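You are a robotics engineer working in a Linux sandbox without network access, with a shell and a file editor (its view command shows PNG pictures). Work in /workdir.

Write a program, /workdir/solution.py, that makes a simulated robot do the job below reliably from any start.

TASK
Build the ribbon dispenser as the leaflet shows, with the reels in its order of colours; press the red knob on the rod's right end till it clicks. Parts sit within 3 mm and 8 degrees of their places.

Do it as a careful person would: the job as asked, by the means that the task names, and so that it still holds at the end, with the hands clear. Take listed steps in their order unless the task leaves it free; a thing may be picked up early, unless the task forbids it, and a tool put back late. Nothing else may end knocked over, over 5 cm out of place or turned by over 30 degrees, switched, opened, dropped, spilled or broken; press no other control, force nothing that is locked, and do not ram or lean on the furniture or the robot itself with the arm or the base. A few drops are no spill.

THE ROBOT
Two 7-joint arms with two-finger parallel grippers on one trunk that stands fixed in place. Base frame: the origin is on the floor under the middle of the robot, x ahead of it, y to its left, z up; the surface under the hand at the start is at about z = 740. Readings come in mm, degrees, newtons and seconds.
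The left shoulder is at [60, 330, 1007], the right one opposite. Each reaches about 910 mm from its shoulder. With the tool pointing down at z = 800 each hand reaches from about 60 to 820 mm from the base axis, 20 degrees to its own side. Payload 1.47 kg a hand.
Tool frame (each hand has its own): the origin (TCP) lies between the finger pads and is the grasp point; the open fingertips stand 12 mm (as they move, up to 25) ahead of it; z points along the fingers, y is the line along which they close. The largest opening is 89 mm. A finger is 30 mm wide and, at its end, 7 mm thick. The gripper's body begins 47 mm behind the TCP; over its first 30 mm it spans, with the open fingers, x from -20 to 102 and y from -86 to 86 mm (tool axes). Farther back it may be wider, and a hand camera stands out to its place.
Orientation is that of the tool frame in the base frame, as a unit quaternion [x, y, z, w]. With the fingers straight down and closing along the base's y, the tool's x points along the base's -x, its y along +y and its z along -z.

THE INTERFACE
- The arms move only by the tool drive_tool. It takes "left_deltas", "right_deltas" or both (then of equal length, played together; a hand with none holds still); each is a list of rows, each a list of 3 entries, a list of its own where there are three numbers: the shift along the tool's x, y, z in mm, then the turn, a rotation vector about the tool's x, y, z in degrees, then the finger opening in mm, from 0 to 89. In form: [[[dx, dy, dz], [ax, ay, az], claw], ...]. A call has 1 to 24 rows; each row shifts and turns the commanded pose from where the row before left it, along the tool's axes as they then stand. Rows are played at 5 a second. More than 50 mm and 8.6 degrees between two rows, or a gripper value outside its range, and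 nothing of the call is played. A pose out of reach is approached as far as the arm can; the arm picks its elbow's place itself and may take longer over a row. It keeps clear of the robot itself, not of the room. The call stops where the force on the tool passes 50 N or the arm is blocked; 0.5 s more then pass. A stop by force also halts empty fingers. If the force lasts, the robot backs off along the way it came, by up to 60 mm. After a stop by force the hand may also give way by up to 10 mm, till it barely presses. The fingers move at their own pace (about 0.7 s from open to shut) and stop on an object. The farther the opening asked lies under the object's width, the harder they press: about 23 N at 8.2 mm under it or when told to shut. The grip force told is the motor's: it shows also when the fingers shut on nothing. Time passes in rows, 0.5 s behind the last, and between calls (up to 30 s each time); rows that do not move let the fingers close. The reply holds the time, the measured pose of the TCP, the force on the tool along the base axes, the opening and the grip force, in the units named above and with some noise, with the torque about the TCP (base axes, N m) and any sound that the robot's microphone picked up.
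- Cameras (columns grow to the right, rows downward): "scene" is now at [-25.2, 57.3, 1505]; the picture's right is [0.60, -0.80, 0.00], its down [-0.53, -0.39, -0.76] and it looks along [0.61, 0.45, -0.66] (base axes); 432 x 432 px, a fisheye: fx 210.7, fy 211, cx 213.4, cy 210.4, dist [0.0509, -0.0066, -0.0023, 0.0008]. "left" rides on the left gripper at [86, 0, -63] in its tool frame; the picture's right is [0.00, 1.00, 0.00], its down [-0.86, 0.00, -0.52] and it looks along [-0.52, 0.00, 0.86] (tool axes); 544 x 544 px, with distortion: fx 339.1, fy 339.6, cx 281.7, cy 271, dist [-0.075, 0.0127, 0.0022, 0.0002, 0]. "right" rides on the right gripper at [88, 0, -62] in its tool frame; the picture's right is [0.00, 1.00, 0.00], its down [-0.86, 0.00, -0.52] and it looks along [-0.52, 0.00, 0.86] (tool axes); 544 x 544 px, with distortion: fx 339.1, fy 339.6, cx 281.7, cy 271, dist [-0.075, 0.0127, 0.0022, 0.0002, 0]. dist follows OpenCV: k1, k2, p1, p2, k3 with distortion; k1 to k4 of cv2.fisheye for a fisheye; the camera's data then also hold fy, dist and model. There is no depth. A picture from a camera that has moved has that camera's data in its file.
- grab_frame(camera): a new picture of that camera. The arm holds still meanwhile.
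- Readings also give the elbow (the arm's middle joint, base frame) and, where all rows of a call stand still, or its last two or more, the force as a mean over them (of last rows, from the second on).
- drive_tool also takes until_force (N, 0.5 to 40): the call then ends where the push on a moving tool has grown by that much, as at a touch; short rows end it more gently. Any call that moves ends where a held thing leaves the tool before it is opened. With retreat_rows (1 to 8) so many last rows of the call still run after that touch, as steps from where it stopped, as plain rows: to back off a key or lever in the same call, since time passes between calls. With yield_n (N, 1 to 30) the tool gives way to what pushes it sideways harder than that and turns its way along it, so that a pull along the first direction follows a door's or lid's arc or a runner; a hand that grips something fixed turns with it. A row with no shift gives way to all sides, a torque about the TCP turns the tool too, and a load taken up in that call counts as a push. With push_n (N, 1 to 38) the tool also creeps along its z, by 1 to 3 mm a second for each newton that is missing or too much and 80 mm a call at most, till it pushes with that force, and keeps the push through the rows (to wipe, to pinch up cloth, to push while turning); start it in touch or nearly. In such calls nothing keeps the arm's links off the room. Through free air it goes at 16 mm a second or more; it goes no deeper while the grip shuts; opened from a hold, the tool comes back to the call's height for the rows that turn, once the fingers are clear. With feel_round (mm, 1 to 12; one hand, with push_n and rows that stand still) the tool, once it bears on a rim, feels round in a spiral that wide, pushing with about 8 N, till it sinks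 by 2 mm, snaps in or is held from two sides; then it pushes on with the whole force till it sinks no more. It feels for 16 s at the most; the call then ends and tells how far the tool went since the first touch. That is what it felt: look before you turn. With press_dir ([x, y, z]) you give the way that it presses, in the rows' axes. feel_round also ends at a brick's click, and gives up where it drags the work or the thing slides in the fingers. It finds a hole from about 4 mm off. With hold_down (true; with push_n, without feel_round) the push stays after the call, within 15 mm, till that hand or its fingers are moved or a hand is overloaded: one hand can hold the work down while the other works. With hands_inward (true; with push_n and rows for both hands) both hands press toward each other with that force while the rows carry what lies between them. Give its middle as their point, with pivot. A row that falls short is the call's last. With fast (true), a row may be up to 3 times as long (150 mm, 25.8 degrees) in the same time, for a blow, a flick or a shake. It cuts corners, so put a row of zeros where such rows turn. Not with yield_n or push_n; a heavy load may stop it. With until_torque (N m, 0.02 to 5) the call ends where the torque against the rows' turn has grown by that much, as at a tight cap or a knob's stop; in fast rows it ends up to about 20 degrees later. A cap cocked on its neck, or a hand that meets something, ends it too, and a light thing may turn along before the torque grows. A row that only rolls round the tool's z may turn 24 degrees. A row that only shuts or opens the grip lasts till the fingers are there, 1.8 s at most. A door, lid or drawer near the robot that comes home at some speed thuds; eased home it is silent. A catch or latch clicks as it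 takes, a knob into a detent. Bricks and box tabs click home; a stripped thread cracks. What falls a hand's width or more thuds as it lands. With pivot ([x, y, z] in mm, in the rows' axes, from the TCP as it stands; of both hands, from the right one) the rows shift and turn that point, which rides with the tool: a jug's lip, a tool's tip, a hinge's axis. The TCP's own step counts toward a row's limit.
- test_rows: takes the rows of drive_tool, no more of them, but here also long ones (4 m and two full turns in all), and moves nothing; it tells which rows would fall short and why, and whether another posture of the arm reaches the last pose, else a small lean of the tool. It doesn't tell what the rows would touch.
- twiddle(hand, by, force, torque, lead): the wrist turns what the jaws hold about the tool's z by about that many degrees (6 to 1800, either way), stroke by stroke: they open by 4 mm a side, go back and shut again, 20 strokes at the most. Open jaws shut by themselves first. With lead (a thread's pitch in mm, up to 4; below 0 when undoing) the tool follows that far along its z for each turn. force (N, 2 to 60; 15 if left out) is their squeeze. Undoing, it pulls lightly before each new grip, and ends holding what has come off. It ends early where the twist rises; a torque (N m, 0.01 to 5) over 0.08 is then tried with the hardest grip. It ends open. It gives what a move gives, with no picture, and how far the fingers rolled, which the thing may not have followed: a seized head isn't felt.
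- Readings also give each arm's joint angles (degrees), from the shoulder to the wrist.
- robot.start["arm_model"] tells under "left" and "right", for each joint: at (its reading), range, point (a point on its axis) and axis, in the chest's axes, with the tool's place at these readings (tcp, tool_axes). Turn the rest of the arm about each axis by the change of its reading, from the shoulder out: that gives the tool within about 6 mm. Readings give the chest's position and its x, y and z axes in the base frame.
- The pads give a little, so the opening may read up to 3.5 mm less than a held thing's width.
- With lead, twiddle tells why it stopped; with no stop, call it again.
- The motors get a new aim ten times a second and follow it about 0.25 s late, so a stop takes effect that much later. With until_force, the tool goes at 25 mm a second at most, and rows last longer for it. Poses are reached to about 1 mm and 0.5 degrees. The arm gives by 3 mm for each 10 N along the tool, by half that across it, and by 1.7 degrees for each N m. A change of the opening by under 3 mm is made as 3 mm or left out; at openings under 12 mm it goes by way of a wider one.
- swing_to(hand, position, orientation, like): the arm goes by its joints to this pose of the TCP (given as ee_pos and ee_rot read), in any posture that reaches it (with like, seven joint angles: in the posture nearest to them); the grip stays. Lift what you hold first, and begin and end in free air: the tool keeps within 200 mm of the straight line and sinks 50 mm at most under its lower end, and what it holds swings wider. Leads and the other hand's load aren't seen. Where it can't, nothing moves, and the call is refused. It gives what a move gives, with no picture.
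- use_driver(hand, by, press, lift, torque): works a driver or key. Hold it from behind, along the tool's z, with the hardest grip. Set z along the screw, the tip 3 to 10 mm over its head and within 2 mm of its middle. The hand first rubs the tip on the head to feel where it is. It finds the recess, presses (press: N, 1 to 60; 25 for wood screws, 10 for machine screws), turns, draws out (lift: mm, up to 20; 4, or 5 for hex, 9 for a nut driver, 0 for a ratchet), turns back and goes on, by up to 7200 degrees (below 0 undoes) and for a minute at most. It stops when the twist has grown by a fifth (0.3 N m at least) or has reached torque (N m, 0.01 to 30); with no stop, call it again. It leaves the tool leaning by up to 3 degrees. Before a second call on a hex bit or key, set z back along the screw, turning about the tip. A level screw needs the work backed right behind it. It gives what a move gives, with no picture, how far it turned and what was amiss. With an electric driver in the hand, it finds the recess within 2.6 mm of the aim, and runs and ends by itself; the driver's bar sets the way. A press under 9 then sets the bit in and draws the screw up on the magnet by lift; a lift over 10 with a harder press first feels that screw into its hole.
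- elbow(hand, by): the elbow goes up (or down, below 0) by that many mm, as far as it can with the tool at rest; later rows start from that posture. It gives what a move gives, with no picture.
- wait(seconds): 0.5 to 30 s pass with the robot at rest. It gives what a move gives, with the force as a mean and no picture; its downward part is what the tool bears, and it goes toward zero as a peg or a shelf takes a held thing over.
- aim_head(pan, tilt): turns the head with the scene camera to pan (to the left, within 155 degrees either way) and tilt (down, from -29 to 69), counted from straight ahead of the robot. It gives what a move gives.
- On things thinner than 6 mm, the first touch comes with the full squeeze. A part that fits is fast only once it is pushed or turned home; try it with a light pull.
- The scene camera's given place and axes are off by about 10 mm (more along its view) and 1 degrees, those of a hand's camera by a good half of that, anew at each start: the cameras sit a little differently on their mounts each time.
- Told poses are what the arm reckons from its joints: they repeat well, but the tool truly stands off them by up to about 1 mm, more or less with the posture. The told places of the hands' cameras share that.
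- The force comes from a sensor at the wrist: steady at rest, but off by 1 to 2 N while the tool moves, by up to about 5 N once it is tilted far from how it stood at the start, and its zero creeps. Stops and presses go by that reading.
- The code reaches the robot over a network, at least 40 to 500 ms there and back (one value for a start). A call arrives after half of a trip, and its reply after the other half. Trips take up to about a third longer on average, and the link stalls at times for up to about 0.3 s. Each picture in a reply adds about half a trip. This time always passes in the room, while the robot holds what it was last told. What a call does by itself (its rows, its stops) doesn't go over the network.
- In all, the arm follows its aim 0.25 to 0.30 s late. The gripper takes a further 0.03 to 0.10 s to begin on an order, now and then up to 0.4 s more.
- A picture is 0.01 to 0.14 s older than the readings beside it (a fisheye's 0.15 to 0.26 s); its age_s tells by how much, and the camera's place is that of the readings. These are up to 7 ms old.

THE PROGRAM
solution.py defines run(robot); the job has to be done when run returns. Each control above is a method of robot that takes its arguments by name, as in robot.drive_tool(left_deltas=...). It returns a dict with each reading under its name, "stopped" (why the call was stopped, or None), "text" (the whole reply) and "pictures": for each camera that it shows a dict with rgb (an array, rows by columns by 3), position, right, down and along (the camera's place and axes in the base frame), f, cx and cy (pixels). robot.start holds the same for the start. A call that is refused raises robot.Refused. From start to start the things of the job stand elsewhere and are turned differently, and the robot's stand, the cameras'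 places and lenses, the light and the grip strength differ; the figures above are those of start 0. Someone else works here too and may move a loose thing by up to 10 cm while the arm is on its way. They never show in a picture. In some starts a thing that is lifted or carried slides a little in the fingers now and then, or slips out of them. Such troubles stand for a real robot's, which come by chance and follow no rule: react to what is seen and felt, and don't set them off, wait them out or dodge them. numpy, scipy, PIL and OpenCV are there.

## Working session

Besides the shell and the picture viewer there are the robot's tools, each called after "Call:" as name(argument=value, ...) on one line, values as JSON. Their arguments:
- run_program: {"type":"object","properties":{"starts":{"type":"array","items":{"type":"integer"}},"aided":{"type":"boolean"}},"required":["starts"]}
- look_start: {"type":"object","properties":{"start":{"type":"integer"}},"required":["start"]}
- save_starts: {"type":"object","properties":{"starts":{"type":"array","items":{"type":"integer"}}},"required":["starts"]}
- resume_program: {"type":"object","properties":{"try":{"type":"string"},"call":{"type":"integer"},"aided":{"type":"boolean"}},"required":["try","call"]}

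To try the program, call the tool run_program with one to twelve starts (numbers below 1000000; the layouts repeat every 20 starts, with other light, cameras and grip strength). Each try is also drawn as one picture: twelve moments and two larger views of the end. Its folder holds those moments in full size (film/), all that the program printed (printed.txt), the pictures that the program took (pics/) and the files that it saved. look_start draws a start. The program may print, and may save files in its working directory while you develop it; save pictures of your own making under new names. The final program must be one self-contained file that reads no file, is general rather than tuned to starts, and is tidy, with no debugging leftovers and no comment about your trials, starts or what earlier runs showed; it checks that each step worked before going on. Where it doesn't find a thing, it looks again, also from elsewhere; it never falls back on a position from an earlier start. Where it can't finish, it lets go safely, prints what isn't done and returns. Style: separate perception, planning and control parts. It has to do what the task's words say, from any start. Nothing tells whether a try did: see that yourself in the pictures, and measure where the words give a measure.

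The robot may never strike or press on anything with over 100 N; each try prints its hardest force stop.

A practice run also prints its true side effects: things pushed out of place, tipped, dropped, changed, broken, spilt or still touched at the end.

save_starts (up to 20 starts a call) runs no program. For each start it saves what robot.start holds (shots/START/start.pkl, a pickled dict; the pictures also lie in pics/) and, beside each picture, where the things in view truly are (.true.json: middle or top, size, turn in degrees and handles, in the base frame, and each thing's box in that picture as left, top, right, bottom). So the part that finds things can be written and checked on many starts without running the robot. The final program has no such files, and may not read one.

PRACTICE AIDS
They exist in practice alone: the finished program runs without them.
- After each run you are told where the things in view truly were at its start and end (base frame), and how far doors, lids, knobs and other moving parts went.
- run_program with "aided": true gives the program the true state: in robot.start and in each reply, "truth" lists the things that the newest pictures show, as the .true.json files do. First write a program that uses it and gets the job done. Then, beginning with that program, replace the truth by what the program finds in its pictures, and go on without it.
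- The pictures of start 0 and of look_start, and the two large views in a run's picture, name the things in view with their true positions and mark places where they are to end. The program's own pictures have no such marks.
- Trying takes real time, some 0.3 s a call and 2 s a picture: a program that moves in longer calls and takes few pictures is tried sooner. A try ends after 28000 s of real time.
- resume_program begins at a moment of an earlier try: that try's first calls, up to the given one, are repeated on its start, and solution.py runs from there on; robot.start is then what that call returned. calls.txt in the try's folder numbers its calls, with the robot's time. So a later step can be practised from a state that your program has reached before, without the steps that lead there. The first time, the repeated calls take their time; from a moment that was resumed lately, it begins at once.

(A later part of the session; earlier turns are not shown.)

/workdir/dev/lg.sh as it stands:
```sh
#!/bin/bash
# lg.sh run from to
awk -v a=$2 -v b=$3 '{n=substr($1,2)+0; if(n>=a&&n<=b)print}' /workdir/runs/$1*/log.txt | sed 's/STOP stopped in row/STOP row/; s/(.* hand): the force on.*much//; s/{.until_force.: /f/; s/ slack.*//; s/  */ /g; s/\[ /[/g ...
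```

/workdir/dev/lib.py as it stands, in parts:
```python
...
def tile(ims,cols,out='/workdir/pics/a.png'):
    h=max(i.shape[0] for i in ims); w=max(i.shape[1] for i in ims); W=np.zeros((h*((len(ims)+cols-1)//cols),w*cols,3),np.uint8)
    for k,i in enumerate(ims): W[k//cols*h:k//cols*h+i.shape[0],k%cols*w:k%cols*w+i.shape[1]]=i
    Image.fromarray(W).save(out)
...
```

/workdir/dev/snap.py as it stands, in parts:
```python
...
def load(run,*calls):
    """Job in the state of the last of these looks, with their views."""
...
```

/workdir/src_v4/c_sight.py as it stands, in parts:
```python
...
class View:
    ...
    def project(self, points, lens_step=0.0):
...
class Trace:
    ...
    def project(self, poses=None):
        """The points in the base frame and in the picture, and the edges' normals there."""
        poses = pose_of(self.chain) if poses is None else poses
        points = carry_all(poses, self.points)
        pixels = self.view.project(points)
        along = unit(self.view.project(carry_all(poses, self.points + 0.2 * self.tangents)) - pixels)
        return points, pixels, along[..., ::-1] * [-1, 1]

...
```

Call:
run_program(starts=[35,36,37,38,39,40], aided=true)

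```text
start 35: the program ran to its end; ended at 360 s after 251 calls; force stops 0; side effects: none; picture: runs/019_start35/film.png
truly, at the start (base frame, mm): dispenser board middle [623.0, 115.0, 750.0], turned -79.0 degrees; end cheek middle [523.0, -106.0, 771.0], turned 8.0 degrees; reel divider middle [484.0, -96.0, 771.0], turned 8.0 degrees; reel divider middle [559.0, -86.0, 771.0], turned 8.0 degrees; reel divider middle [597.0, -80.0, 771.0], turned 8.0 degrees; reel divider middle [672.0, -70.0, 771.0], turned 8.0 degrees; end cheek middle [636.0, -90.0, 771.0], turned 8.0 degrees; ribbon reel middle [639.0, 296.0, 778.0], turned 3.0 degrees; ribbon reel middle [477.0, 286.0, 778.0], turned -177.0 degrees; ribbon reel middle [693.0, 299.0, 778.0], turned -177.0 degrees; ribbon reel middle [585.0, 293.0, 778.0], turned -177.0 degrees; ribbon reel middle [531.0, 290.0, 778.0], turned -177.0 degrees; reel rod middle [515.0, 94.0, 764.0], turned 171.0 degrees; guide bar middle [451.0, 102.0, 764.0], turned 170.0 degrees; rod knob middle [483.0, 97.0, 759.0], turned 171.0 degrees; upright holder middle [578.0, -83.0, 747.0], turned 8.0 degrees
truly, at the end (base frame, mm): dispenser board middle [622.0, 74.0, 750.0], turned -74.0 degrees; end cheek middle [640.0, -1.0, 771.0], turned -74.0 degrees; reel divider middle [562.0, -26.0, 743.0], turned 26.0 degrees; reel divider middle [672.0, -70.0, 771.0], turned 8.0 degrees; ribbon reel middle [639.0, 296.0, 778.0], turned 3.0 degrees; ribbon reel middle [477.0, 286.0, 778.0], turned -177.0 degrees; ribbon reel middle [693.0, 299.0, 778.0], turned -177.0 degrees; ribbon reel middle [585.0, 293.0, 778.0], turned -177.0 degrees; ribbon reel middle [531.0, 290.0, 778.0], turned -177.0 degrees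; reel rod middle [515.0, 94.0, 764.0], turned 171.0 degrees; guide bar middle [451.0, 102.0, 764.0], turned 170.0 degrees; rod knob middle [483.0, 97.0, 759.0], turned 171.0 degrees; bobbin middle [452.0, -370.0, 759.0], turned 90.0 degrees; thimble middle [442.0, -490.0, 751.0], turned 90.0 degrees; teal mailer right front ear middle [424.0, 510.0, 741.0], turned to -0.0 degrees (shut 90.0, open 0.0); teal mailer right inner wall middle [497.0, 438.0, 741.0], turned to -0.0 degrees (shut 90.0, open 0.0)
truly, parts that move: teal mailer right inner wall turns from 90 (shut) to 0 (open) degrees: -0 at the start, -0 to -0 on the way, -0 at the end; teal mailer right front ear turns from 90 (shut) to 0 (open) degrees: -0 at the start, -0 to -0 on the way, -0 at the end
Stopped: the divider can't be gripped. Not done: 2 x divider, 5 x reel, 1 x rod, 1 x knob, 1 x bar, the knob's click.
[251 360] end real 782 cpu 44

start 36: the program crashed; ended at 954 s after 529 calls; force stops 0; side effects: none; picture: runs/019_start36/film.png
truly, at the start (base frame, mm): dispenser board middle [473.0, 139.0, 750.0], turned -76.0 degrees; end cheek middle [362.0, -103.0, 771.0], turned -2.0 degrees; reel divider middle [324.0, -86.0, 771.0], turned -2.0 degrees; reel divider middle [400.0, -89.0, 771.0], turned -2.0 degrees; reel divider middle [438.0, -91.0, 771.0], turned -2.0 degrees; reel divider middle [514.0, -94.0, 771.0], turned -2.0 degrees; end cheek middle [476.0, -107.0, 771.0], turned -2.0 degrees; ribbon reel middle [495.0, 296.0, 778.0], turned -1.0 degrees; ribbon reel middle [333.0, 300.0, 778.0], turned 179.0 degrees; ribbon reel middle [549.0, 294.0, 778.0], turned 179.0 degrees; ribbon reel middle [441.0, 297.0, 778.0], turned 179.0 degrees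; ribbon reel middle [387.0, 298.0, 778.0], turned 179.0 degrees; reel rod middle [343.0, 112.0, 764.0], turned 171.0 degrees; guide bar middle [279.0, 119.0, 764.0], turned 171.0 degrees; rod knob middle [311.0, 114.0, 759.0], turned 171.0 degrees; upright holder middle [419.0, -90.0, 747.0], turned -2.0 degrees
truly, at the end (base frame, mm): dispenser board middle [473.0, 139.0, 750.0], turned -76.0 degrees; end cheek middle [489.0, 63.0, 771.0], turned -76.0 degrees; reel divider middle [473.0, 187.0, 771.0], turned -76.0 degrees; reel divider middle [480.0, 157.0, 771.0], turned 104.0 degrees; reel divider middle [488.0, 127.0, 771.0], turned 105.0 degrees; reel divider middle [496.0, 97.0, 771.0], turned 104.0 degrees; end cheek middle [450.0, 213.0, 771.0], turned -75.0 degrees; ribbon reel middle [468.0, 203.0, 784.0], turned -165.0 degrees; ribbon reel middle [476.0, 171.0, 784.0], turned 14.0 degrees; ribbon reel middle [484.0, 142.0, 784.0], turned -166.0 degrees; ribbon reel middle [492.0, 111.0, 784.0], turned -166.0 degrees; ribbon reel middle [253.0, 317.0, 751.0], turned -44.0 degrees; reel rod middle [343.0, 112.0, 764.0], turned 171.0 degrees; guide bar middle [279.0, 119.0, 764.0], turned 171.0 degrees; rod knob middle [311.0, 114.0, 759.0], turned 171.0 degrees; bobbin middle [302.0, -370.0, 759.0], turned 90.0 degrees
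truly, parts that move: teal mailer right lid wing turns from 90 (shut) to 0 (open) degrees: 0 at the start, 0 to 0 on the way, 0 at the end; teal mailer right inner wall turns from 90 (shut) to 0 (open) degrees: -0 at the start, -0 to -0 on the way, -0 at the end; teal mailer right wall top turns from 90 (shut) to 0 (open) degrees: -0 at the start, -0 to -0 on the way, -0 at the end
Stopped: the reel can't be handed on. Not done: 1 x reel, 1 x rod, 1 x knob, 1 x bar, the knob's click.
Traceback (most recent call last):
  File "solution.py", line 2393, in run
    DEV.setdefault('marks', {})[DEV['calls']] = ('end', state_of(DEV['job']))
                                                        ~~~~~~~~^^^^^^^^^^^^
  File "solution.py", line 2302, in state_of
    order=[S.things.index(r) for r in job.order] if job.order else None, aim=dict(job.arms.aim), claw=dict(job.arms.claw), holding=dict(job.arms.holding),
           ~~~~~~~~~~~~~~^^^
ValueError: <<run_path>.Thing object at 0x7f0d75ed0af0> is not in list

start 37: the program ran to its end; ended at 913 s after 590 calls; force stops 0; side effects: none; picture: runs/019_start37/film.png
truly, at the start (base frame, mm): dispenser board middle [639.0, 86.0, 750.0], turned -80.0 degrees; end cheek middle [465.0, -148.0, 771.0], turned -21.0 degrees; reel divider middle [435.0, -120.0, 771.0], turned -21.0 degrees; reel divider middle [506.0, -148.0, 771.0], turned -21.0 degrees; reel divider middle [541.0, -162.0, 771.0], turned -21.0 degrees; reel divider middle [612.0, -190.0, 771.0], turned -21.0 degrees; end cheek middle [571.0, -190.0, 771.0], turned -21.0 degrees; ribbon reel middle [636.0, 259.0, 778.0], turned 5.0 degrees; ribbon reel middle [474.0, 246.0, 778.0], turned -175.0 degrees; ribbon reel middle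 [690.0, 263.0, 778.0], turned -175.0 degrees; ribbon reel middle [582.0, 255.0, 778.0], turned -175.0 degrees; ribbon reel middle [528.0, 250.0, 778.0], turned -175.0 degrees; reel rod middle [478.0, 79.0, 764.0], turned 151.0 degrees; guide bar middle [421.0, 107.0, 764.0], turned 151.0 degrees; rod knob middle [449.0, 92.0, 759.0], turned 151.0 degrees; reel holder middle [582.0, 255.0, 747.0], turned 5.0 degrees
truly, at the end (base frame, mm): dispenser board middle [619.0, -60.0, 750.0], turned -89.0 degrees; end cheek middle [616.0, -137.0, 771.0], turned -89.0 degrees; reel divider middle [629.0, -13.0, 771.0], turned -89.0 degrees; reel divider middle [629.0, -44.0, 771.0], turned 92.0 degrees; reel divider middle [630.0, -64.0, 778.0], turned 91.0 degrees; reel divider middle [609.0, -202.0, 771.0], turned -24.0 degrees; end cheek middle [613.0, 18.0, 771.0], turned -89.0 degrees; ribbon reel middle [636.0, 259.0, 778.0], turned 5.0 degrees; ribbon reel middle [474.0, 246.0, 778.0], turned -175.0 degrees; ribbon reel middle [690.0, 263.0, 778.0], turned -175.0 degrees; ribbon reel middle [582.0, 255.0, 778.0], turned -175.0 degrees; ribbon reel middle [528.0, 250.0, 778.0], turned -175.0 degrees; reel rod middle [478.0, 79.0, 764.0], turned 151.0 degrees; guide bar middle [421.0, 107.0, 764.0], turned 151.0 degrees; rod knob middle [449.0, 92.0, 759.0], turned 151.0 degrees; bobbin middle [452.0, -420.0, 759.0], turned 90.0 degrees
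truly, parts that move: teal mailer right front ear turns from 90 (shut) to 0 (open) degrees: -0 at the start, -0 to -0 on the way, -0 at the end
Stopped: the divider can't be gripped. Not done: 2 x divider, 5 x reel, 1 x rod, 1 x knob, 1 x bar, the knob's click.
[590 913] end real 1695 cpu 112

start 38: the program ran to its end; ended at 191 s after 97 calls; force stops 0; side effects: none; picture: runs/019_start38/film.png
truly, at the start (base frame, mm): dispenser board middle [528.0, 0.0, 750.0], turned -88.0 degrees; end cheek middle [427.0, -196.0, 771.0], turned 9.0 degrees; reel divider middle [388.0, -186.0, 771.0], turned 9.0 degrees; reel divider middle [463.0, -175.0, 771.0], turned 9.0 degrees; reel divider middle [500.0, -169.0, 771.0], turned 9.0 degrees; reel divider middle [575.0, -158.0, 771.0], turned 9.0 degrees; end cheek middle [540.0, -178.0, 771.0], turned 9.0 degrees; ribbon reel middle [612.0, 232.0, 778.0], turned 3.0 degrees; ribbon reel middle [450.0, 223.0, 778.0], turned -177.0 degrees; ribbon reel middle [666.0, 235.0, 778.0], turned -177.0 degrees; ribbon reel middle [558.0, 229.0, 778.0], turned -177.0 degrees; ribbon reel middle [504.0, 226.0, 778.0], turned -177.0 degrees; reel rod middle [442.0, 39.0, 764.0], turned -174.0 degrees; guide bar middle [378.0, 30.0, 764.0], turned -174.0 degrees; rod knob middle [410.0, 33.0, 759.0], turned -174.0 degrees; reel holder middle [558.0, 229.0, 747.0], turned 3.0 degrees
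truly, at the end (base frame, mm): dispenser board middle [528.0, 0.0, 750.0], turned -88.0 degrees; end cheek middle [527.0, -78.0, 771.0], turned -88.0 degrees; reel divider middle [387.0, -187.0, 771.0], turned 9.0 degrees; reel divider middle [462.0, -175.0, 771.0], turned 9.0 degrees; reel divider middle [500.0, -169.0, 771.0], turned 9.0 degrees; reel divider middle [575.0, -158.0, 771.0], turned 9.0 degrees; end cheek middle [533.0, 156.0, 743.0], turned -148.0 degrees; ribbon reel middle [612.0, 232.0, 778.0], turned 3.0 degrees; ribbon reel middle [450.0, 223.0, 778.0], turned -177.0 degrees; ribbon reel middle [666.0, 235.0, 778.0], turned -177.0 degrees; ribbon reel middle [558.0, 229.0, 778.0], turned -177.0 degrees; ribbon reel middle [504.0, 226.0, 778.0], turned -177.0 degrees; reel rod middle [442.0, 39.0, 764.0], turned -174.0 degrees; guide bar middle [378.0, 30.0, 764.0], turned -174.0 degrees; rod knob middle [410.0, 33.0, 759.0], turned -174.0 degrees; bobbin middle [352.0, -420.0, 759.0], turned 90.0 degrees
truly, parts that move: teal mailer right inner wall turns from 90 (shut) to 0 (open) degrees: -0 at the start, -0 to -0 on the way, -0 at the end
Stopped: the cheek can't be gripped. Not done: 1 x cheek, 4 x divider, 5 x reel, 1 x rod, 1 x knob, 1 x bar, the knob's click.
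[97 191] end real 420 cpu 30

start 39: the program ran to its end; ended at 262 s after 146 calls; force stops 0; side effects: none; picture: runs/019_start39/film.png
truly, at the start (base frame, mm): dispenser board middle [581.0, 134.0, 750.0], turned -179.0 degrees; end cheek middle [440.0, -108.0, 771.0], turned 14.0 degrees; reel divider middle [400.0, -102.0, 771.0], turned 14.0 degrees; reel divider middle [474.0, -84.0, 771.0], turned 14.0 degrees; reel divider middle [511.0, -75.0, 771.0], turned 14.0 degrees; reel divider middle [585.0, -58.0, 771.0], turned 14.0 degrees; end cheek middle [551.0, -81.0, 771.0], turned 14.0 degrees; ribbon reel middle [539.0, 367.0, 778.0], turned 29.0 degrees; ribbon reel middle [397.0, 289.0, 778.0], turned -151.0 degrees; ribbon reel middle [586.0, 393.0, 778.0], turned -151.0 degrees; ribbon reel middle [491.0, 341.0, 778.0], turned -151.0 degrees; ribbon reel middle [444.0, 315.0, 778.0], turned -151.0 degrees; reel rod middle [432.0, 115.0, 764.0], turned -168.0 degrees; guide bar middle [370.0, 100.0, 764.0], turned -168.0 degrees; rod knob middle [401.0, 106.0, 759.0], turned -168.0 degrees; reel holder middle [491.0, 341.0, 747.0], turned 29.0 degrees
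truly, at the end (base frame, mm): dispenser board middle [536.0, 92.0, 750.0], turned -90.0 degrees; end cheek middle [532.0, 15.0, 771.0], turned -90.0 degrees; reel divider middle [400.0, -103.0, 771.0], turned 14.0 degrees; reel divider middle [474.0, -85.0, 771.0], turned 14.0 degrees; reel divider middle [511.0, -76.0, 771.0], turned 14.0 degrees; reel divider middle [585.0, -58.0, 771.0], turned 14.0 degrees; end cheek middle [524.0, 72.0, 764.0], turned -93.0 degrees; ribbon reel middle [539.0, 367.0, 778.0], turned 29.0 degrees; ribbon reel middle [397.0, 289.0, 778.0], turned -151.0 degrees; ribbon reel middle [586.0, 393.0, 778.0], turned -151.0 degrees; ribbon reel middle [491.0, 341.0, 778.0], turned -151.0 degrees; ribbon reel middle [444.0, 315.0, 778.0], turned -151.0 degrees; reel rod middle [432.0, 115.0, 764.0], turned -168.0 degrees; guide bar middle [370.0, 100.0, 764.0], turned -168.0 degrees; rod knob middle [401.0, 106.0, 759.0], turned -168.0 degrees; thimble middle [392.0, -440.0, 751.0], turned 90.0 degrees
Stopped: the cheek can't be gripped. Not done: 1 x cheek, 4 x divider, 5 x reel, 1 x rod, 1 x knob, 1 x bar, the knob's click.
[146 262] end real 542 cpu 36

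start 40: the program ran to its end; ended at 1493 s after 852 calls; force stops 0; side effects: none; picture: runs/019_start40/film.png
truly, at the start (base frame, mm): dispenser board middle [458.0, 187.0, 750.0], turned 71.0 degrees; end cheek middle [352.0, -89.0, 771.0], turned -5.0 degrees; reel divider middle [316.0, -70.0, 771.0], turned -5.0 degrees; reel divider middle [392.0, -77.0, 771.0], turned -5.0 degrees; reel divider middle [429.0, -80.0, 771.0], turned -5.0 degrees; reel divider middle [505.0, -87.0, 771.0], turned -5.0 degrees; end cheek middle [466.0, -98.0, 771.0], turned -5.0 degrees; ribbon reel middle [527.0, 353.0, 778.0], turned -3.0 degrees; ribbon reel middle [365.0, 363.0, 778.0], turned 177.0 degrees; ribbon reel middle [581.0, 350.0, 778.0], turned 176.0 degrees; ribbon reel middle [473.0, 357.0, 778.0], turned 176.0 degrees; ribbon reel middle [419.0, 360.0, 778.0], turned 176.0 degrees; reel rod middle [309.0, 136.0, 764.0], turned -177.0 degrees; guide bar middle [245.0, 130.0, 764.0], turned -177.0 degrees; reel holder middle [473.0, 357.0, 747.0], turned -4.0 degrees; teal mailer right inner wall middle [347.0, 488.0, 741.0], turned to -0.0 degrees (shut 90.0, open 0.0)
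truly, at the end (base frame, mm): dispenser board middle [442.0, 166.0, 750.0], turned -90.0 degrees; end cheek middle [437.0, 243.0, 771.0], turned -90.0 degrees; ribbon reel middle [452.0, 228.0, 784.0], turned -180.0 degrees; ribbon reel middle [453.0, 196.0, 784.0], turned 0.0 degrees; ribbon reel middle [453.0, 165.0, 784.0], turned -180.0 degrees; ribbon reel middle [453.0, 136.0, 784.0], turned 0.0 degrees; ribbon reel middle [453.0, 104.0, 784.0], turned -180.0 degrees; guide bar middle [257.0, 131.0, 752.0], turned -177.0 degrees; thimble middle [292.0, -440.0, 751.0], turned 90.0 degrees; teal mailer right inner wall middle [347.0, 488.0, 741.0], turned to -0.0 degrees (shut 90.0, open 0.0); baby t-shirt middle [480.0, -465.0, 763.0], its own corners (two of the hem, then the upper outer ends) [[536.0, -513.0, 775.0], [384.0, -515.0, 742.0], [466.0, -369.0, 741.0], [555.0, -496.0, 767.0]], the middle of its top edge [546.0, -510.0, 742.0], 25% lying open; bobbin middle [302.0, -320.0, 759.0], turned 90.0 degrees; reel holder middle [474.0, 357.0, 747.0], turned -3.0 degrees; teal mailer right outer wall middle [347.0, 549.0, 741.0], turned to -0.0 degrees (shut 90.0, open 0.0); teal mailer right back ear middle [419.0, 560.0, 741.0], turned to 0.0 degrees (shut 90.0, open 0.0); teal mailer right front ear middle [275.0, 560.0, 741.0], turned to -0.0 degrees (shut 90.0, open 0.0)
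truly, parts that move: teal mailer right inner wall turns from 90 (shut) to 0 (open) degrees: -0 at the start, -0 to -0 on the way, -0 at the end; teal mailer right lid wing turns from 90 (shut) to 0 (open) degrees: 0 at the start, 0 to 0 on the way, 0 at the end; teal mailer right outer wall turns from 90 (shut) to 0 (open) degrees: -0 at the start, -0 to -0 on the way, -0 at the end; teal mailer right back ear turns from 90 (shut) to 0 (open) degrees: 0 at the start, 0 to 0 on the way, 0 at the end; teal mailer right front ear turns from 90 (shut) to 0 (open) degrees: -0 at the start, -0 to -0 on the way, -0 at the end
Stopped: the bar can't be gripped. Not done: 1 x bar.
[852 1493] end real 2495 cpu 198
```

```bash
cd /workdir; for r in runs/019*; do echo $r; grep -E "DROP|seek|rescue|hand_on|search|leave|cannot|short" $r/log.txt | sed 's/  */ /g; s/\[ /[/g; s/ real.*//' | cut -c1-170 | uniq; done
```

```text
runs/019_start35
[121 177] DROP divider
[187 265] DROP divider
[208 307] seek [196, 200, 205, 208] divider None True [560.9 -25.9 742.4] x [0.01 0.01 -1. ] z [-0.99 -0.12 -0.01] agree 0.88 truth [562. -26. 743.]
[208 307] grasp left divider rescue cost 93.9 tilt 1 hold [21. -0. 7. 127. 0. 127.]
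[216 324] grasp left divider rescue cost 89.0 tilt 0 hold [21. -0. 7. 127. 0. 127.]
[224 331] grasp left divider rescue cost 87.8 tilt 0 hold [21. -0. 7. 127. 0. 127.]
[232 339] grasp left divider rescue cost 88.4 tilt 1 hold [21. -0. 7. 127. 0. 127.]
[240 346] grasp left divider rescue cost 90.2 tilt 0 hold [21. -0. 7. 127. 0. 127.]
[248 354] == leave
runs/019_start36
runs/019_start37
[68 98] DROP cheek
[104 154] DROP cheek
[122 190] seek [112, 115, 119, 122] cheek teal True [571.5 -189.1 770.9] x [0.93 -0.36 0. ] z [-0. -0. 1.] agree 0.75 truth [572. -190. 771.]
[194 296] DROP divider
[214 337] seek [203, 206, 211, 214] divider None True [506.6 -148.2 770.9] x [-0.93 0.36 -0. ] z [-0. -0. 1.] agree 0.83 truth [507. -148. 771.]
[275 425] DROP divider
[294 467] seek [284, 287, 291, 294] divider None True [620.6 23.5 776.8] x [-0.01 0.84 -0.55] z [0. 0.55 0.84] agree 0.91 truth [620. 44. 771.] [621. 23. 778.]
[321 512] seek [311, 314, 318, 321] divider None True [620.2 19.7 777. ] x [0.01 -0.89 0.45] z [-0.01 0.45 0.89] agree 0.89 truth [620. 39. 771.] [620. 19. 778.]
[377 592] == search board
[381 600] seek [366, 370, 374, 377] divider None True [623.5 0. 777.7] x [-0.01 0.88 -0.48] z [-0. 0.48 0.88] agree 0.87 truth [623. 21. 771.] [624. 0. 778.]
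[424 669] seek [414, 417, 421, 424] divider None True [627.2 -16.3 777. ] x [-0.03 0.89 -0.46] z [-0.01 0.46 0.89] agree 0.90 truth [626. 3. 771.] [627. -16. 778.]
[457 722] seek [447, 450, 454, 457] divider None True [627.8 -29. 777.4] x [0.03 -0.88 0.47] z [-0.01 0.47 0.88] agree 0.92 truth [626. -9. 771.] [628. -29. 778.]
[502 793] seek [492, 495, 499, 502] divider None False [728.7 -18.5 769.4] x [-0.83 0.03 -0.56] z [-0.51 0.39 0.77] agree 0.45 truth
[532 824] seek [492, 495, 499, 502, 505, 508, 511, 514, 517, 520, 523, 526, 529, 532] divider None True [628.5 -44.3 777.8] x [-0.04 0.88 -0.47] z [-0.01 0.47 0.88] agree
[546 853] seek [536, 539, 543, 546] divider None True [628.7 -44.2 777.3] x [0.03 -0.88 0.47] z [-0.02 0.47 0.88] agree 0.88 truth [627. -23. 771.] [628. -44. 778.]
[587 907] == leave
runs/019_start38
[95 182] seek [84, 87, 92, 95] cheek teal True [532.2 156.5 742.2] x [-0.01 -0. 1. ] z [0.89 0.45 0.01] agree 0.85 truth [533. 156. 743.]
[95 182] == leave
runs/019_start39
[92 167] DROP cheek
[109 207] seek [99, 102, 106, 109] cheek teal True [523.2 71.9 764. ] x [-0. 0. 1.] z [-0.85 0.53 -0.01] agree 0.85 truth [524. 72. 764.]
[109 207] grasp left cheek rescue cost 66.8 tilt 0 hold [15. -15. 12. 127. 0. 127.]
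[116 224] grasp left cheek rescue cost 70.1 tilt 0 hold [15. -15. 12. 127. 0. 127.]
[123 233] grasp left cheek rescue cost 67.6 tilt 0 hold [15. -15. 12. 127. 0. 127.]
[130 241] grasp left cheek rescue cost 69.5 tilt 0 hold [15. -15. 12. 127. 0. 127.]
[137 250] grasp left cheek rescue cost 69.2 tilt 1 hold [15. -15. 12. 127. 0. 127.]
[144 258] == leave
runs/019_start40
[92 147] DROP cheek
[109 180] seek [99, 102, 106, 109] cheek teal True [466.2 -98.4 771.3] x [1. -0.08 0. ] z [-0. -0. 1.] agree 0.80 truth [467. -98. 771.]
[200 319] DROP divider
[218 357] seek [207, 210, 215, 218] divider None True [414.4 19.9 766.5] x [-0.88 -0.47 -0. ] z [-0.01 0. 1. ] agree 0.87 truth [414. 20. 767.]
[284 449] DROP divider
[304 489] seek [293, 296, 301, 304] divider None True [393.8 -90. 757. ] x [-0. 0.01 1. ] z [-1. -0.01 -0. ] agree 0.85 truth [394. -90. 757.]
[304 489] grasp left divider rescue cost 4.4 tilt 1 hold [23. -0. 7. 127. 0. 127.]
[318 514] == hand_on divider
[372 585] DROP divider
[389 623] seek [379, 382, 386, 389] divider None True [454.1 106.2 787.8] x [-0.13 -0.99 0.01] z [-0. 0.01 1. ] agree 0.86 truth [454. 107. 788.]
[462 758] DROP reel
[479 792] seek [468, 471, 475, 479] reel orange True [510.6 314.8 767.7] x [0.01 1. 0. ] z [-0. -0. 1.] agree 0.85 truth [510. 315. 768.]
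[522 878] DROP reel
[538 914] seek [528, 531, 535, 538] reel yellow True [570.7 179.9 768.4] x [0.48 0.88 0. ] z [-0. -0. 1.] agree 0.86 truth [571. 180. 768.]
[578 997] DROP reel
[590 1016] seek [584, 587, 589, 590] reel green True [457. 357.3 778. ] x [-0.99 -0.08 -0.15] z [-0.14 -0.01 0.99] agree 0.78 truth [457. 358. 777.]
[630 1090] DROP reel
[643 1117] route right short 1.6851605730053052
[643 1117] route right short 1.6782998007731749
[643 1117] route right short 1.6885287799027537
[644 1117] seek [636, 639, 643, 644] reel blue True [487.6 286.6 751.1] x [0.01 0. -1. ] z [0.98 0.18 0.01] agree 0.97 truth [488. 287. 751.]
[644 1117] grasp right reel rescue cost 95.6 tilt 0 hold [15. 0. 0. 0. 90. 0.]
[644 1117] grasp left reel rescue cost 1.7 tilt 0 hold [15. 0. 0. 0. 90. 0.]
[656 1153] == hand_on reel
[797 1411] DROP bar
[814 1440] seek [803, 806, 811, 814] bar None True [257. 130.1 750.9] x [0.05 -1. 0.01] z [-0. 0.01 1. ] agree 0.48 truth [257. 131. 752.]
[850 1489] == leavegrep: runs/019_start36/log.txt: No such file or directory
```

```bash
cd /workdir; dev/lg.sh 019_start35 208 226; echo; dev/lg.sh 019_start39 109 124; echo; dev/lg.sh 019_start37 294 312; echo; dev/lg.sh 019_start38 70 83; echo;  dev/lg.sh 019_start40 814 824
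```

```text
[208 307] follow [196, 205] board True [622.2 74.3 739.5] yaw -74.0 moved [0.33 0.02 -0.01] agree 0.85
[208 307] seek [196, 200, 205, 208] divider None True [560.9 -25.9 742.4] x [0.01 0.01 -1. ] z [-0.99 -0.12 -0.01] agree 0.88 truth [562. -26. 743.]
[208 307] == fetch divider real 702 cpu 43
[208 307] grasp left divider rescue cost 93.9 tilt 1 hold [21. -0. 7. 127. 0. 127.]
[208 307] grasp left divider rescue cost 93.9 tilt 1 hold [21. -0. 7. 127. 0. 127.]
[209 314] r 15 p [369.1 -420. 979.2] e [-0.9 0. -0.3 -0.4 0.2 0. ] F [-0.1 0.1 -0.5] w 88.8 
[210 318] l 16 p [579.9 -24.2 832.7] e [-0.1 0.3 -1.3 0.1 -0.2 0.1] F [0.27 -0.03 -0.01] w 88.4 
[212 318] sees [212] divider True [0.86 -0.22 0.19 0.27 -0.89 0.4 ] agree 0.86
[213 321] l 9 p [580.5 -25.1 775. ] e [-0.3 -1.7 3. 0.1 0.1 0.5] F [-1.6 -0.1 3.7] w 58.7 
[214 321] sees [214] divider True [0.77 0.12 1.05 0.51 -0.87 0.27] agree 0.75
[215 322] l 2 f4.0} p [580.7 -25.8 774.8] e [0.8 -2. 8.5 -0.6 0.3 0.2] F [-0.3 0.9 1.8] w 58.4 STOP row 2 
[216 324] l 4 p [581. -23.6 832.5] e [-0.1 -0.2 -0.7 -0.3 -0. -0.1] F [-0.3 0.1 -0.2] w 58.4 
[216 324] grasp left divider rescue cost 89.0 tilt 0 hold [21. -0. 7. 127. 0. 127.]
[218 325] l 3 p [580.6 -24.5 833.3] e [0.3 -0.4 0. 0.1 0.1 0. ] F [0.05 0.1 -0.24] w 88.4 
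[220 326] sees [220] divider True [0.99 -0.12 0.21 0.21 -0.7 0.52] agree 0.85
[221 328] l 9 p [580.3 -24.9 774.5] e [-0.4 -1.5 2.7 -0.2 0. -0. ] F [-1.1 0.1 4.5] w 58.7 
[222 328] sees [222] divider True [0.8 -0.11 1.04 0.46 -0.83 0.08] agree 0.74
[223 330] l 2 f4.0} p [580.4 -26.1 774.2] e [0.5 -2.4 7.9 -1. 0.3 -0.3] F [-0.2 0.8 2. ] w 58.4 STOP row 2 
[224 331] l 4 p [581. -23.4 833.3] e [0.2 -0. 0.2 0.2 -0.1 -0. ] F [-0.5 0. -0.5] w 58.4 
[224 331] grasp left divider rescue cost 87.8 tilt 0 hold [21. -0. 7. 127. 0. 127.]
[226 332] l 3 p [579.6 -24.1 833.1] e [-0.7 0. -0.2 -0.3 0.1 -0.3] F [-0.13 -0.11 -0.14] w 88.4 

[109 207] follow [99, 102] board True [535.6 92.7 739.7] yaw -90.1 moved [0.56 -0.84 -0.01] agree 0.76
[109 207] seek [99, 102, 106, 109] cheek teal True [523.2 71.9 764. ] x [-0. 0. 1.] z [-0.85 0.53 -0.01] agree 0.85 truth [524. 72. 764.]
[109 207] == fetch cheek real 454 cpu 35
[109 207] grasp left cheek rescue cost 66.8 tilt 0 hold [15. -15. 12. 127. 0. 127.]
[109 207] grasp left cheek rescue cost 66.8 tilt 0 hold [15. -15. 12. 127. 0. 127.]
[110 214] r 15 p [369. -420. 978.3] e [-1. 0. -1.4 -0.2 0.1 0.2] F [-0.1 -0.1 0. ] w 88.8 
[111 218] l 13 p [534.8 64.2 849.9] e [-0.8 -0.2 0.5 0.2 0.2 0.3] F [0.62 -0.56 0.2 ] w 88.4 
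[112 218] sees [112] cheek True [0.53 0.55 -0.3 -0.38 -0.32 -0.68] agree 0.82
[113 221] l 10 p [535.5 64. 787.3] e [-0.7 -0.4 1.6 -0.3 0. 0.1] F [-1.5 0.5 3. ] w 88.8 
[114 221] sees [114] cheek True [0.78 0.52 -0.2 -0.21 -0.06 -0.19] agree 0.79
[115 223] l 2 f4.0} p [535.5 63.5 787.2] e [-0.8 -1. 4.1 -0. 0.7 0.4] F [-0.2 0. 1.2] w 88.8 STOP row 2 
[116 224] l 4 p [535.3 64.4 849.7] e [0.2 0.2 0. -0.2 -0.2 0.3] F [0.2 -0.2 -0.2] w 88.4 
[116 224] grasp left cheek rescue cost 70.1 tilt 0 hold [15. -15. 12. 127. 0. 127.]
[118 226] l 3 p [535.4 64.4 849.6] e [-0.4 -0.2 -0.5 0.2 0.1 -0.2] F [0.08 -0.25 -0.13] w 88.4 
[119 226] sees [119] cheek True [0.45 0.3 -0.24 -0.11 -0.17 -0.38] agree 0.87
[120 229] l 10 p [536.6 64.5 787.2] e [0.5 0.3 1.5 -0. -0. 0. ] F [-0.5 0. 2.3] w 88.8 
[121 229] sees [121] cheek True [0.7 0.85 -0.05 -0.16 -0.02 -0.12] agree 0.80
[122 231] l 2 f4.0} p [536.6 64.3 786.8] e [0.2 -0.5 3.7 -0.2 0.3 0.1] F [0. 0.4 1.7] w 88.8 STOP row 2 
[123 233] l 4 p [535.1 63.5 849. ] e [-0.3 -0.7 -0.7 0.1 0.2 0.3] F [0.4 -0.1 0.1] w 88.4 
[123 233] grasp left cheek rescue cost 67.6 tilt 0 hold [15. -15. 12. 127. 0. 127.]

[294 467] follow [287, 284] board True [608.3 26.9 740. ] yaw -90.2 moved [0.07 -0.12 -0.05] agree 0.71
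[294 467] seek [284, 287, 291, 294] divider None True [620.6 23.5 776.8] x [-0.01 0.84 -0.55] z [0. 0.55 0.84] agree 0.91 truth [620. 44. 771.] [621. 23. 778.]
[294 467] == fetch divider real 985 cpu 54
[294 467] grasp right divider cost 77.9 tilt 40 hold [0. -4. 50. 19. 19. -89.]
[294 467] grasp right divider cost 77.9 tilt 40 hold [0. -4. 50. 19. 19. -89.]
[297 478] r 26 p [588.9 70.6 849.8] e [0.1 0. -0.1 -0. 0.1 -0. ] F [-0.28 1.02 0.24] w 88.3 
[299 480] sees [299] divider True [-1.2 0.01 -1.39 0.51 -0.02 -0.9 ] agree 0.89
[300 482] r 6 p [602.7 54. 825.9] e [0.7 0. 0.2 -0.1 0. 0.2] F [0.1 1.2 0.2] w 23.9 
[301 482] sees [301] divider True [-0.24 0.5 0.34 0.74 -0.46 -1.49] agree 0.83
[302 484] r 5 f4.0} p [608.6 46.4 813.9] e [-7.5 9.2 14.9 -0.3 0.3 -0.5] F [-0.4 1.3 0. ] w 23.9 STOP row 3 (right hand): the force on the tool changed by as muc
[303 485] r 3 p [589.1 70.1 850.1] e [-0.7 0.8 0.7 -0.1 0. 0.2] F [-0.1 1. 0.2] w 23.9 
[303 485] grasp right divider cost 79.5 tilt 39 hold [0. -5. 54. 19. 19. -89.]
[305 487] r 3 p [589.2 73.1 854.1] e [1. 0.4 0.3 0.1 -0.1 -0. ] F [-0.25 1.3 0.35] w 88.8 
[306 487] sees [306] divider False [-0.24 0.5 0.34 0.74 -0.46 -1.49] agree 0.12
[306 487] == recover divider real 1010 cpu 56
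[307 491] r 15 p [370.2 -420.8 980.1] e [0.2 -0.8 0.1 -0.2 -0.1 -0. ] F [0. 0.3 0. ] w 88.8 
[310 496] l 15 p [604.2 -23.1 919.4] e [-0.7 -0.5 -0.4 -0. 0.1 0.1] F [-0.14 -0.53 -0.04] w 88.3 

[70 128] r 3 p [537.3 -163.5 790.9] e [-0. -0.2 0.2 -0. 0.1 0. ] F [0.42 -0.11 0.47] w 6.0 
[71 131] r 10 p [537.6 -162.3 798.3] e [0.3 1.2 -0.5 -0. 0. 0. ] F [0.04 -0.07 0.28] w 6.0 
[72 134] r 10 p [537.5 -162.9 812.8] e [-0. -0.3 0.3 -0. 0. 0. ] F [0.07 -0.18 -0.02] w 6.0 
[73 135] r 3 p [537.8 -162.8 828.3] e [0.3 0. -0.4 -0. 0. 0. ] F [0. 0. 0.4] w 6.0 
[74 139] l 12 p [369.7 420.7 978.9] e [-0.3 0.7 -1. 0.2 -0.1 -0. ] F [-0.1 -0.5 0. ] w 88.8 
[76 145] SLIPPED right [536. 78. 855.] stopped in row 19 (right hand): the held thing left the tool; the commanded pose is now the measured one
[76 145] == recover cheek real 351 cpu 25
[77 147] r 3 p [536.2 77.9 854.7] e [-0.3 -0.3 0.1 -0.1 -0.1 0.1] F [0.32 -0.27 0.44] w 0.0 
[78 148] r 3 p [536.6 78.1 904.6] e [0.3 0.1 -0.1 -0. -0. 0. ] F [0. -0.3 0.1] w 0.0 
[79 152] r 15 p [370.5 -420.1 980.5] e [0.5 -0.1 0.6 -0.1 -0.1 -0.2] F [0.1 0.3 0.2] w 0.0 
[83 162] l 31 p [524.6 60.8 924.8] e [0.2 -0.4 -0.6 -0.2 0.1 0.2] F [0. -0.21 -0.17] w 88.8 

[814 1440] follow [803, 814] rod holder True [277.1 130.9 739.6] yaw -87.2 moved [0.47 -0.12 -0.12] agree 0.83
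[814 1440] seek [803, 806, 811, 814] bar None True [257. 130.1 750.9] x [0.05 -1. 0.01] z [-0. 0.01 1. ] agree 0.48 truth [257. 131. 752.]
[814 1440] == fetch bar real 2454 cpu 195
[814 1440] grasp left bar cost 66.8 tilt 0 hold [-0. 0. 20. 0. 0. 0.]
[814 1440] grasp left bar cost 66.8 tilt 0 hold [-0. 0. 20. 0. 0. 0.]
[815 1448] r 16 p [370.8 -419.9 980.2] e [0.8 0.1 0.6 0.2 0. 0. ] F [-1.4 0.4 -1.1] w 88.8 
[816 1451] l 11 p [256.2 130.5 842.3] e [-0.7 -0.2 1.1 -0. 0.1 0. ] F [-0.26 -0.56 -0.51] w 88.8 
[817 1451] sees [817] bar True [-0.54 0.44 -0.55 -0.01 -0.78 0.41] agree 0.37
[818 1454] l 8 p [257.7 131.6 788. ] e [0.4 0.2 0.2 0.3 -0.1 -0. ] F [0.3 0.7 -0.2] w 21.6 
[819 1454] sees [819] bar True [-0.67 0.17 -1.48 -0.02 -0.94 0.47] agree 0.48
[820 1456] l 3 f4.0} p [257.9 130.7 775.5] e [0.8 -0.6 2.8 -0.1 0.2 0. ] F [-0.4 0.2 -0.4] w 21.6 STOP row 3 
[821 1457] l 4 p [256.8 132.2 840.9] e [-0.5 -0.3 0.3 0.1 0.2 -0.2] F [0.1 -0.3 -0.3] w 21.6 
[821 1457] grasp left bar cost 79.4 tilt 15 hold [-0. 0. 20. 0. 0. 0.]
[823 1459] l 4 p [233.9 131.8 836.9] e [0.2 0.3 0.3 0.3 0.1 0.1] F [-0.06 0.16 -0.31] w 88.8 
```

```bash
cd /workdir; cat > dev/t9.py <<'E'
exec(open('/workdir/dev/snap.py').read())
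ims=[]
for run,n,c in (('019_start35',208,[561,-26,743]),('019_start39',109,[523,72,764]),('019_start37',294,[620,23,777]),('019_start38',95,[532,156,743]),('019_start40',814,[257,130,751]),('019_start40',389,[454,106,787])):
    J,views=load(run,n); v=views[0]
    c=np.clip(v.project(np.array([c],float))[0],130,544-130).astype(int)
    ims.append(cv2.resize(np.ascontiguousarray(v.rgb[c[1]-130:c[1]+130,c[0]-130:c[0]+130][::-1,::-1]),None,fx=1.5,fy=1.5))
tile(ims,3,'/workdir/pics/a.png')
E
python3 dev/t9.py
```

```text
(no output)
```

View /workdir/pics/a.png

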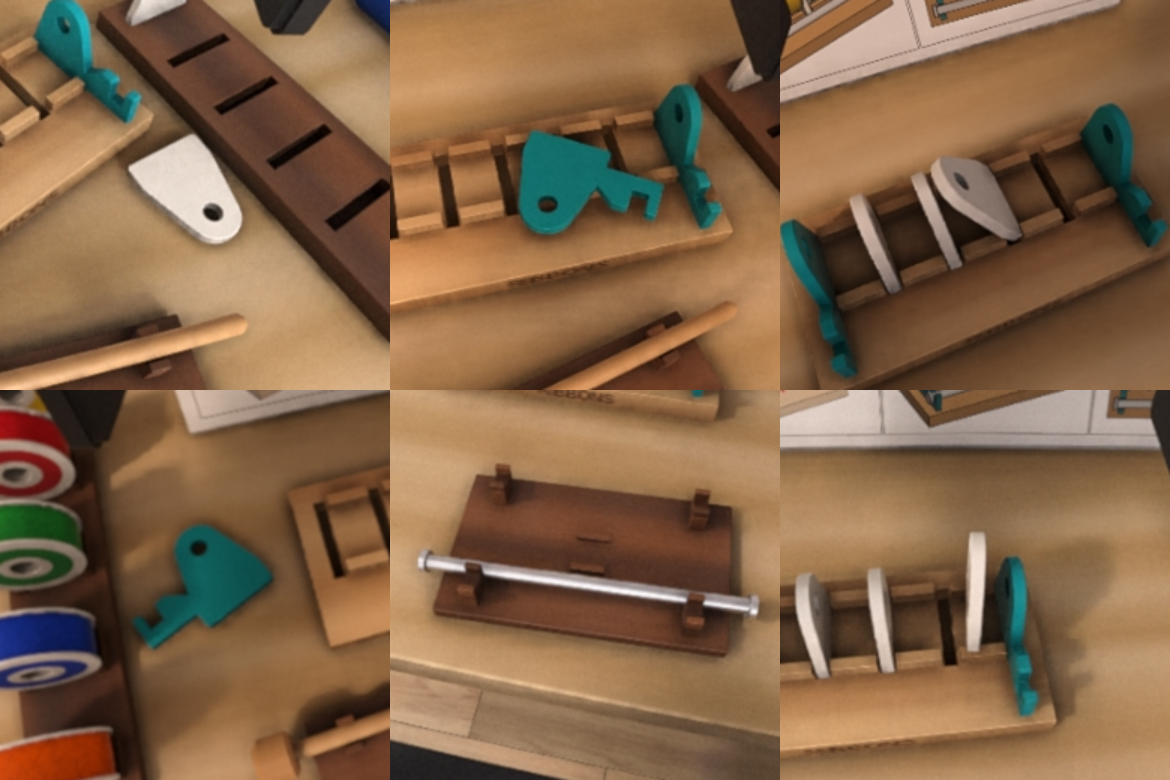

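```bash
cd /workdir; ls runs/019_start36 runs/019_start36/pics | tail -22; tail -50 runs/019_start36/calls.txt | cut -c1-200; dev/lg.sh 019_start40 644 690
```

```text
515_right.json
515_right.png
518_left.json
518_left.png
520_left.json
520_left.png
522_left.json
522_left.png
537_left.json
537_left.png
540_left.json
540_left.png
544_right.json
544_right.png
547_right.json
547_right.png
550_right.json
550_right.png
552_right.json
552_right.png
554_right.json
554_right.png
480 813.9 s drive_tool
481 815.4 s wait
482 816.7 s drive_tool
483 818.0 s drive_tool
484 822.2 s drive_tool
485 822.9 s test_rows
486 825.2 s drive_tool
487 825.3 s grab_frame
488 826.1 s test_rows
489 829.2 s drive_tool
490 829.4 s grab_frame
491 831.8 s drive_tool
492 832.6 s test_rows
493 836.9 s drive_tool
494 837.0 s grab_frame
495 838.0 s test_rows
496 841.3 s drive_tool
497 841.5 s grab_frame
498 845.6 s test_rows
499 848.9 s drive_tool
500 849.0 s grab_frame
501 851.5 s drive_tool
502 851.6 s grab_frame
503 853.4 s drive_tool
504 853.5 s grab_frame
505 854.8 s drive_tool
506 855.9 s drive_tool
507 857.6 s drive_tool
508 860.3 s drive_tool
509 863.0 s drive_tool
510 864.3 s drive_tool
511 865.4 s drive_tool
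512 876.1 s drive_tool
513 882.2 s drive_tool
514 888.1 s drive_tool
515 894.0 s drive_tool
516 900.2 s drive_tool
517 906.5 s drive_tool
518 912.2 s drive_tool
519 918.1 s drive_tool
520 923.9 s drive_tool
521 929.9 s drive_tool
522 935.2 s test_rows
523 940.3 s drive_tool
524 943.0 s drive_tool
525 944.5 s drive_tool
526 946.4 s drive_tool
527 947.5 s drive_tool
528 952.9 s drive_tool
529 954.1 s elbow
[644 1117] follow [639, 636] board True [441. 166.4 739.6] yaw -89.7 moved [-0.84 -1.19 0.15] agree 0.71
[644 1117] follow [643, 644] reel holder True [473.3 356.3 739.6] yaw 177.0 moved [0.52 1.19 0.39] agree 0.81
[644 1117] seek [636, 639, 643, 644] reel blue True [487.6 286.6 751.1] x [0.01 0. -1. ] z [0.98 0.18 0.01] agree 0.97 truth [488. 287. 751.]
[644 1117] == fetch reel real 2012 cpu 155
[644 1117] grasp right reel rescue cost 95.6 tilt 0 hold [15. 0. 0. 0. 90. 0.]
[644 1117] grasp left reel rescue cost 1.7 tilt 0 hold [15. 0. 0. 0. 90. 0.]
[644 1117] grasp left reel rescue cost 1.7 tilt 0 hold [15. 0. 0. 0. 90. 0.]
[645 1134] r 19 p [371.4 -420.6 979.4] e [1.4 -0.6 -0.2 -0.1 -0. -0.3] F [-0.9 0. -0.6] w 88.8 
[646 1139] l 22 p [486.7 286.3 835.6] e [-0.4 -0.2 -0.1 0.4 -0.1 0.1] F [-0.09 0.37 -0.67] w 88.8 
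[647 1139] sees [647] reel True [-0.27 0.52 0.32 0.35 0.45 -0.18] agree 0.90
[648 1142] l 8 p [487.6 286.9 786. ] e [-0.3 -0.4 -0.8 -0.1 -0. -0.3] F [-0.2 0.4 -0.2] w 69.6 
[649 1142] sees [649] reel True [-0.2 0.52 0.44 -0.65 0.39 0.05] agree 0.87
[650 1144] l 3 f4.0} p [487.9 286.8 768.6] e [-0.1 -0.3 -0.3 -0.2 -0.2 0.2] F [0. 0.2 -0.1] w 69.6 
[651 1144] sees [651] reel True [-0.16 0.56 0.44 -0.39 0.41 0.06] agree 0.90
[652 1145] l 2 f4.0} p [488.8 287.4 765.7] e [0.8 0.2 -0.1 0.2 0. -0. ] F [-0.4 0.2 -0.3] w 69.6 
[653 1146] l 3 p [488.8 287.4 765.7] e [0.2 0.1 -0. 0.1 0. -0. ] F [-0.39 0.27 -0.3 ] w 56.0 
[654 1149] l 10 p [488.8 287.5 773.5] e [0.1 0.1 -0.2 0. 0. -0. ] F [-0.2 0.71 -0.57] w 56.0 
[655 1152] l 10 p [488.5 287.1 787.5] e [-0.3 -0.4 -0.1 0. 0. -0. ] F [-0.1 0.47 -0.41] w 56.0 
[656 1153] l 3 p [487.9 287.3 803.3] e [-0.7 0.1 -0.2 0. 0. -0. ] F [0.1 0.4 -0.7] w 56.0 
[656 1153] == hand_on reel real 2048 cpu 156
[657 1154] r 2 p [371.5 -419.9 979.4] e [1.5 0.1 -0.2 -0.1 -0. -0.1] F [-0.7 -0.2 -0.9] w 88.8 
[660 1166] l 25 p [429.9 11. 939.6] e [-0.1 -0.2 0.7 -0.1 0.3 0.2] F [-0.14 0.39 -0.93] w 56.0 
[662 1171] r 22 p [431.2 -64.9 984.5] e [1.2 -0.1 0.6 0.2 -0.2 0.1] F [-1.07 0.59 -0.52] w 88.8 
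[664 1173] r 3 p [430.1 -64.8 984.6] e [0.4 0.1 -0.1 0.2 0.2 0.1] F [-1.38 0.48 -0.44] w 88.8 
[666 1173] sees [665, 666] reel True [0.34 0.04 -0.54 -0.12 0.04 -0.02] agree 0.86
[667 1175] r 5 p [428.8 -41. 964.9] e [0.1 0.4 0.2 0.1 0.1 0.2] F [-1.4 0.2 -0.6] w 70.1 
[669 1175] sees [668, 669] reel True [0.34 0.04 -0.52 -0.42 0.05 -0.01] agree 0.87
[670 1178] r 5 f4.0} p [428.9 -14.1 941.5] e [0.1 -0.4 0.2 -0.1 -0.1 -0.1] F [-1.1 0.3 -0.4] w 70.1 
[672 1178] sees [671, 672] reel True [0.32 0.05 -0.56 -0.36 0.05 -0.03] agree 0.87
[673 1179] r 2 f4.0} p [428.7 -11.8 939.4] e [-0.1 -0.3 -0.2 0.1 -0.2 -0. ] F [-1.1 0.5 -0.2] w 70.1 
[674 1181] r 3 p [428.6 -12. 939.7] e [-0.1 -0.3 0.2 0. -0.1 -0. ] F [-1.15 0.06 -0.06] w 55.7 
[675 1182] l 3 p [430. 11.1 939.4] e [0.1 0.1 0. -0.3 -0. -0.2] F [0.15 0.46 -0.74] w 65.6 
[676 1184] l 6 p [429.4 57.5 977.4] e [-0.4 0.3 -0.4 -0.1 -0. -0.1] F [-0.1 0.4 -0.8] w 65.6 
[677 1188] l 14 p [371.4 419.6 981.5] e [1.4 -0.4 1.9 0.1 0.4 -0. ] F [-0.2 0.4 -0.4] w 65.6 
[680 1196] r 30 p [451.8 107.5 866.8] e [-0.5 0.5 -0.1 0.1 -0.1 0. ] F [-1.18 0.16 -0.7 ] w 55.7 
[681 1197] r 5 f4.0} p [452.4 107.2 849. ] e [0.1 0.2 0.1 0.1 -0.1 0. ] F [-1.2 0.1 -1.3] w 55.7 
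[684 1211] l 48 p [300.2 103.7 945. ] e [-0.4 0.3 -0.1 0. -0. 0.3] F [0.3 0.2 -0.7] w 88.3 
[686 1211] follow [685, 686] board True [441.3 166.2 739.6] yaw -89.9 moved [0.17 0.35 -0.23] agree 0.74
[686 1211] gauge [685, 686] reel True [-0.21 -0.01 -0.39 -0. 0.2 0.06] agree 0.39 0.90
[687 1213] r 2 f4.0} p [453. 106.4 849.8] e [0.5 0. 0.1 0.1 0.1 -0.2] F [-1.7 -0.1 -0.6] w 55.7 
[688 1218] r 18 f4.0} p [452.4 106. 798.5] e [-0.1 -0.4 2.8 -0.6 -0.1 -0.2] F [-1.2 0.4 -0.4] w 55.7 STOP row 18 (right hand): the force on the tool changed by as mu
[689 1218] follow [689] board True [440.1 166.6 739.6] yaw -89.6 moved [-0.36 -1.2 0.3 ] agree 0.72
[690 1220] r 3 p [452.4 106. 798.5] e [-0. -0.1 0. -0.2 -0. -0. ] F [-1.15 0.32 -0.86] w 65.6 
```

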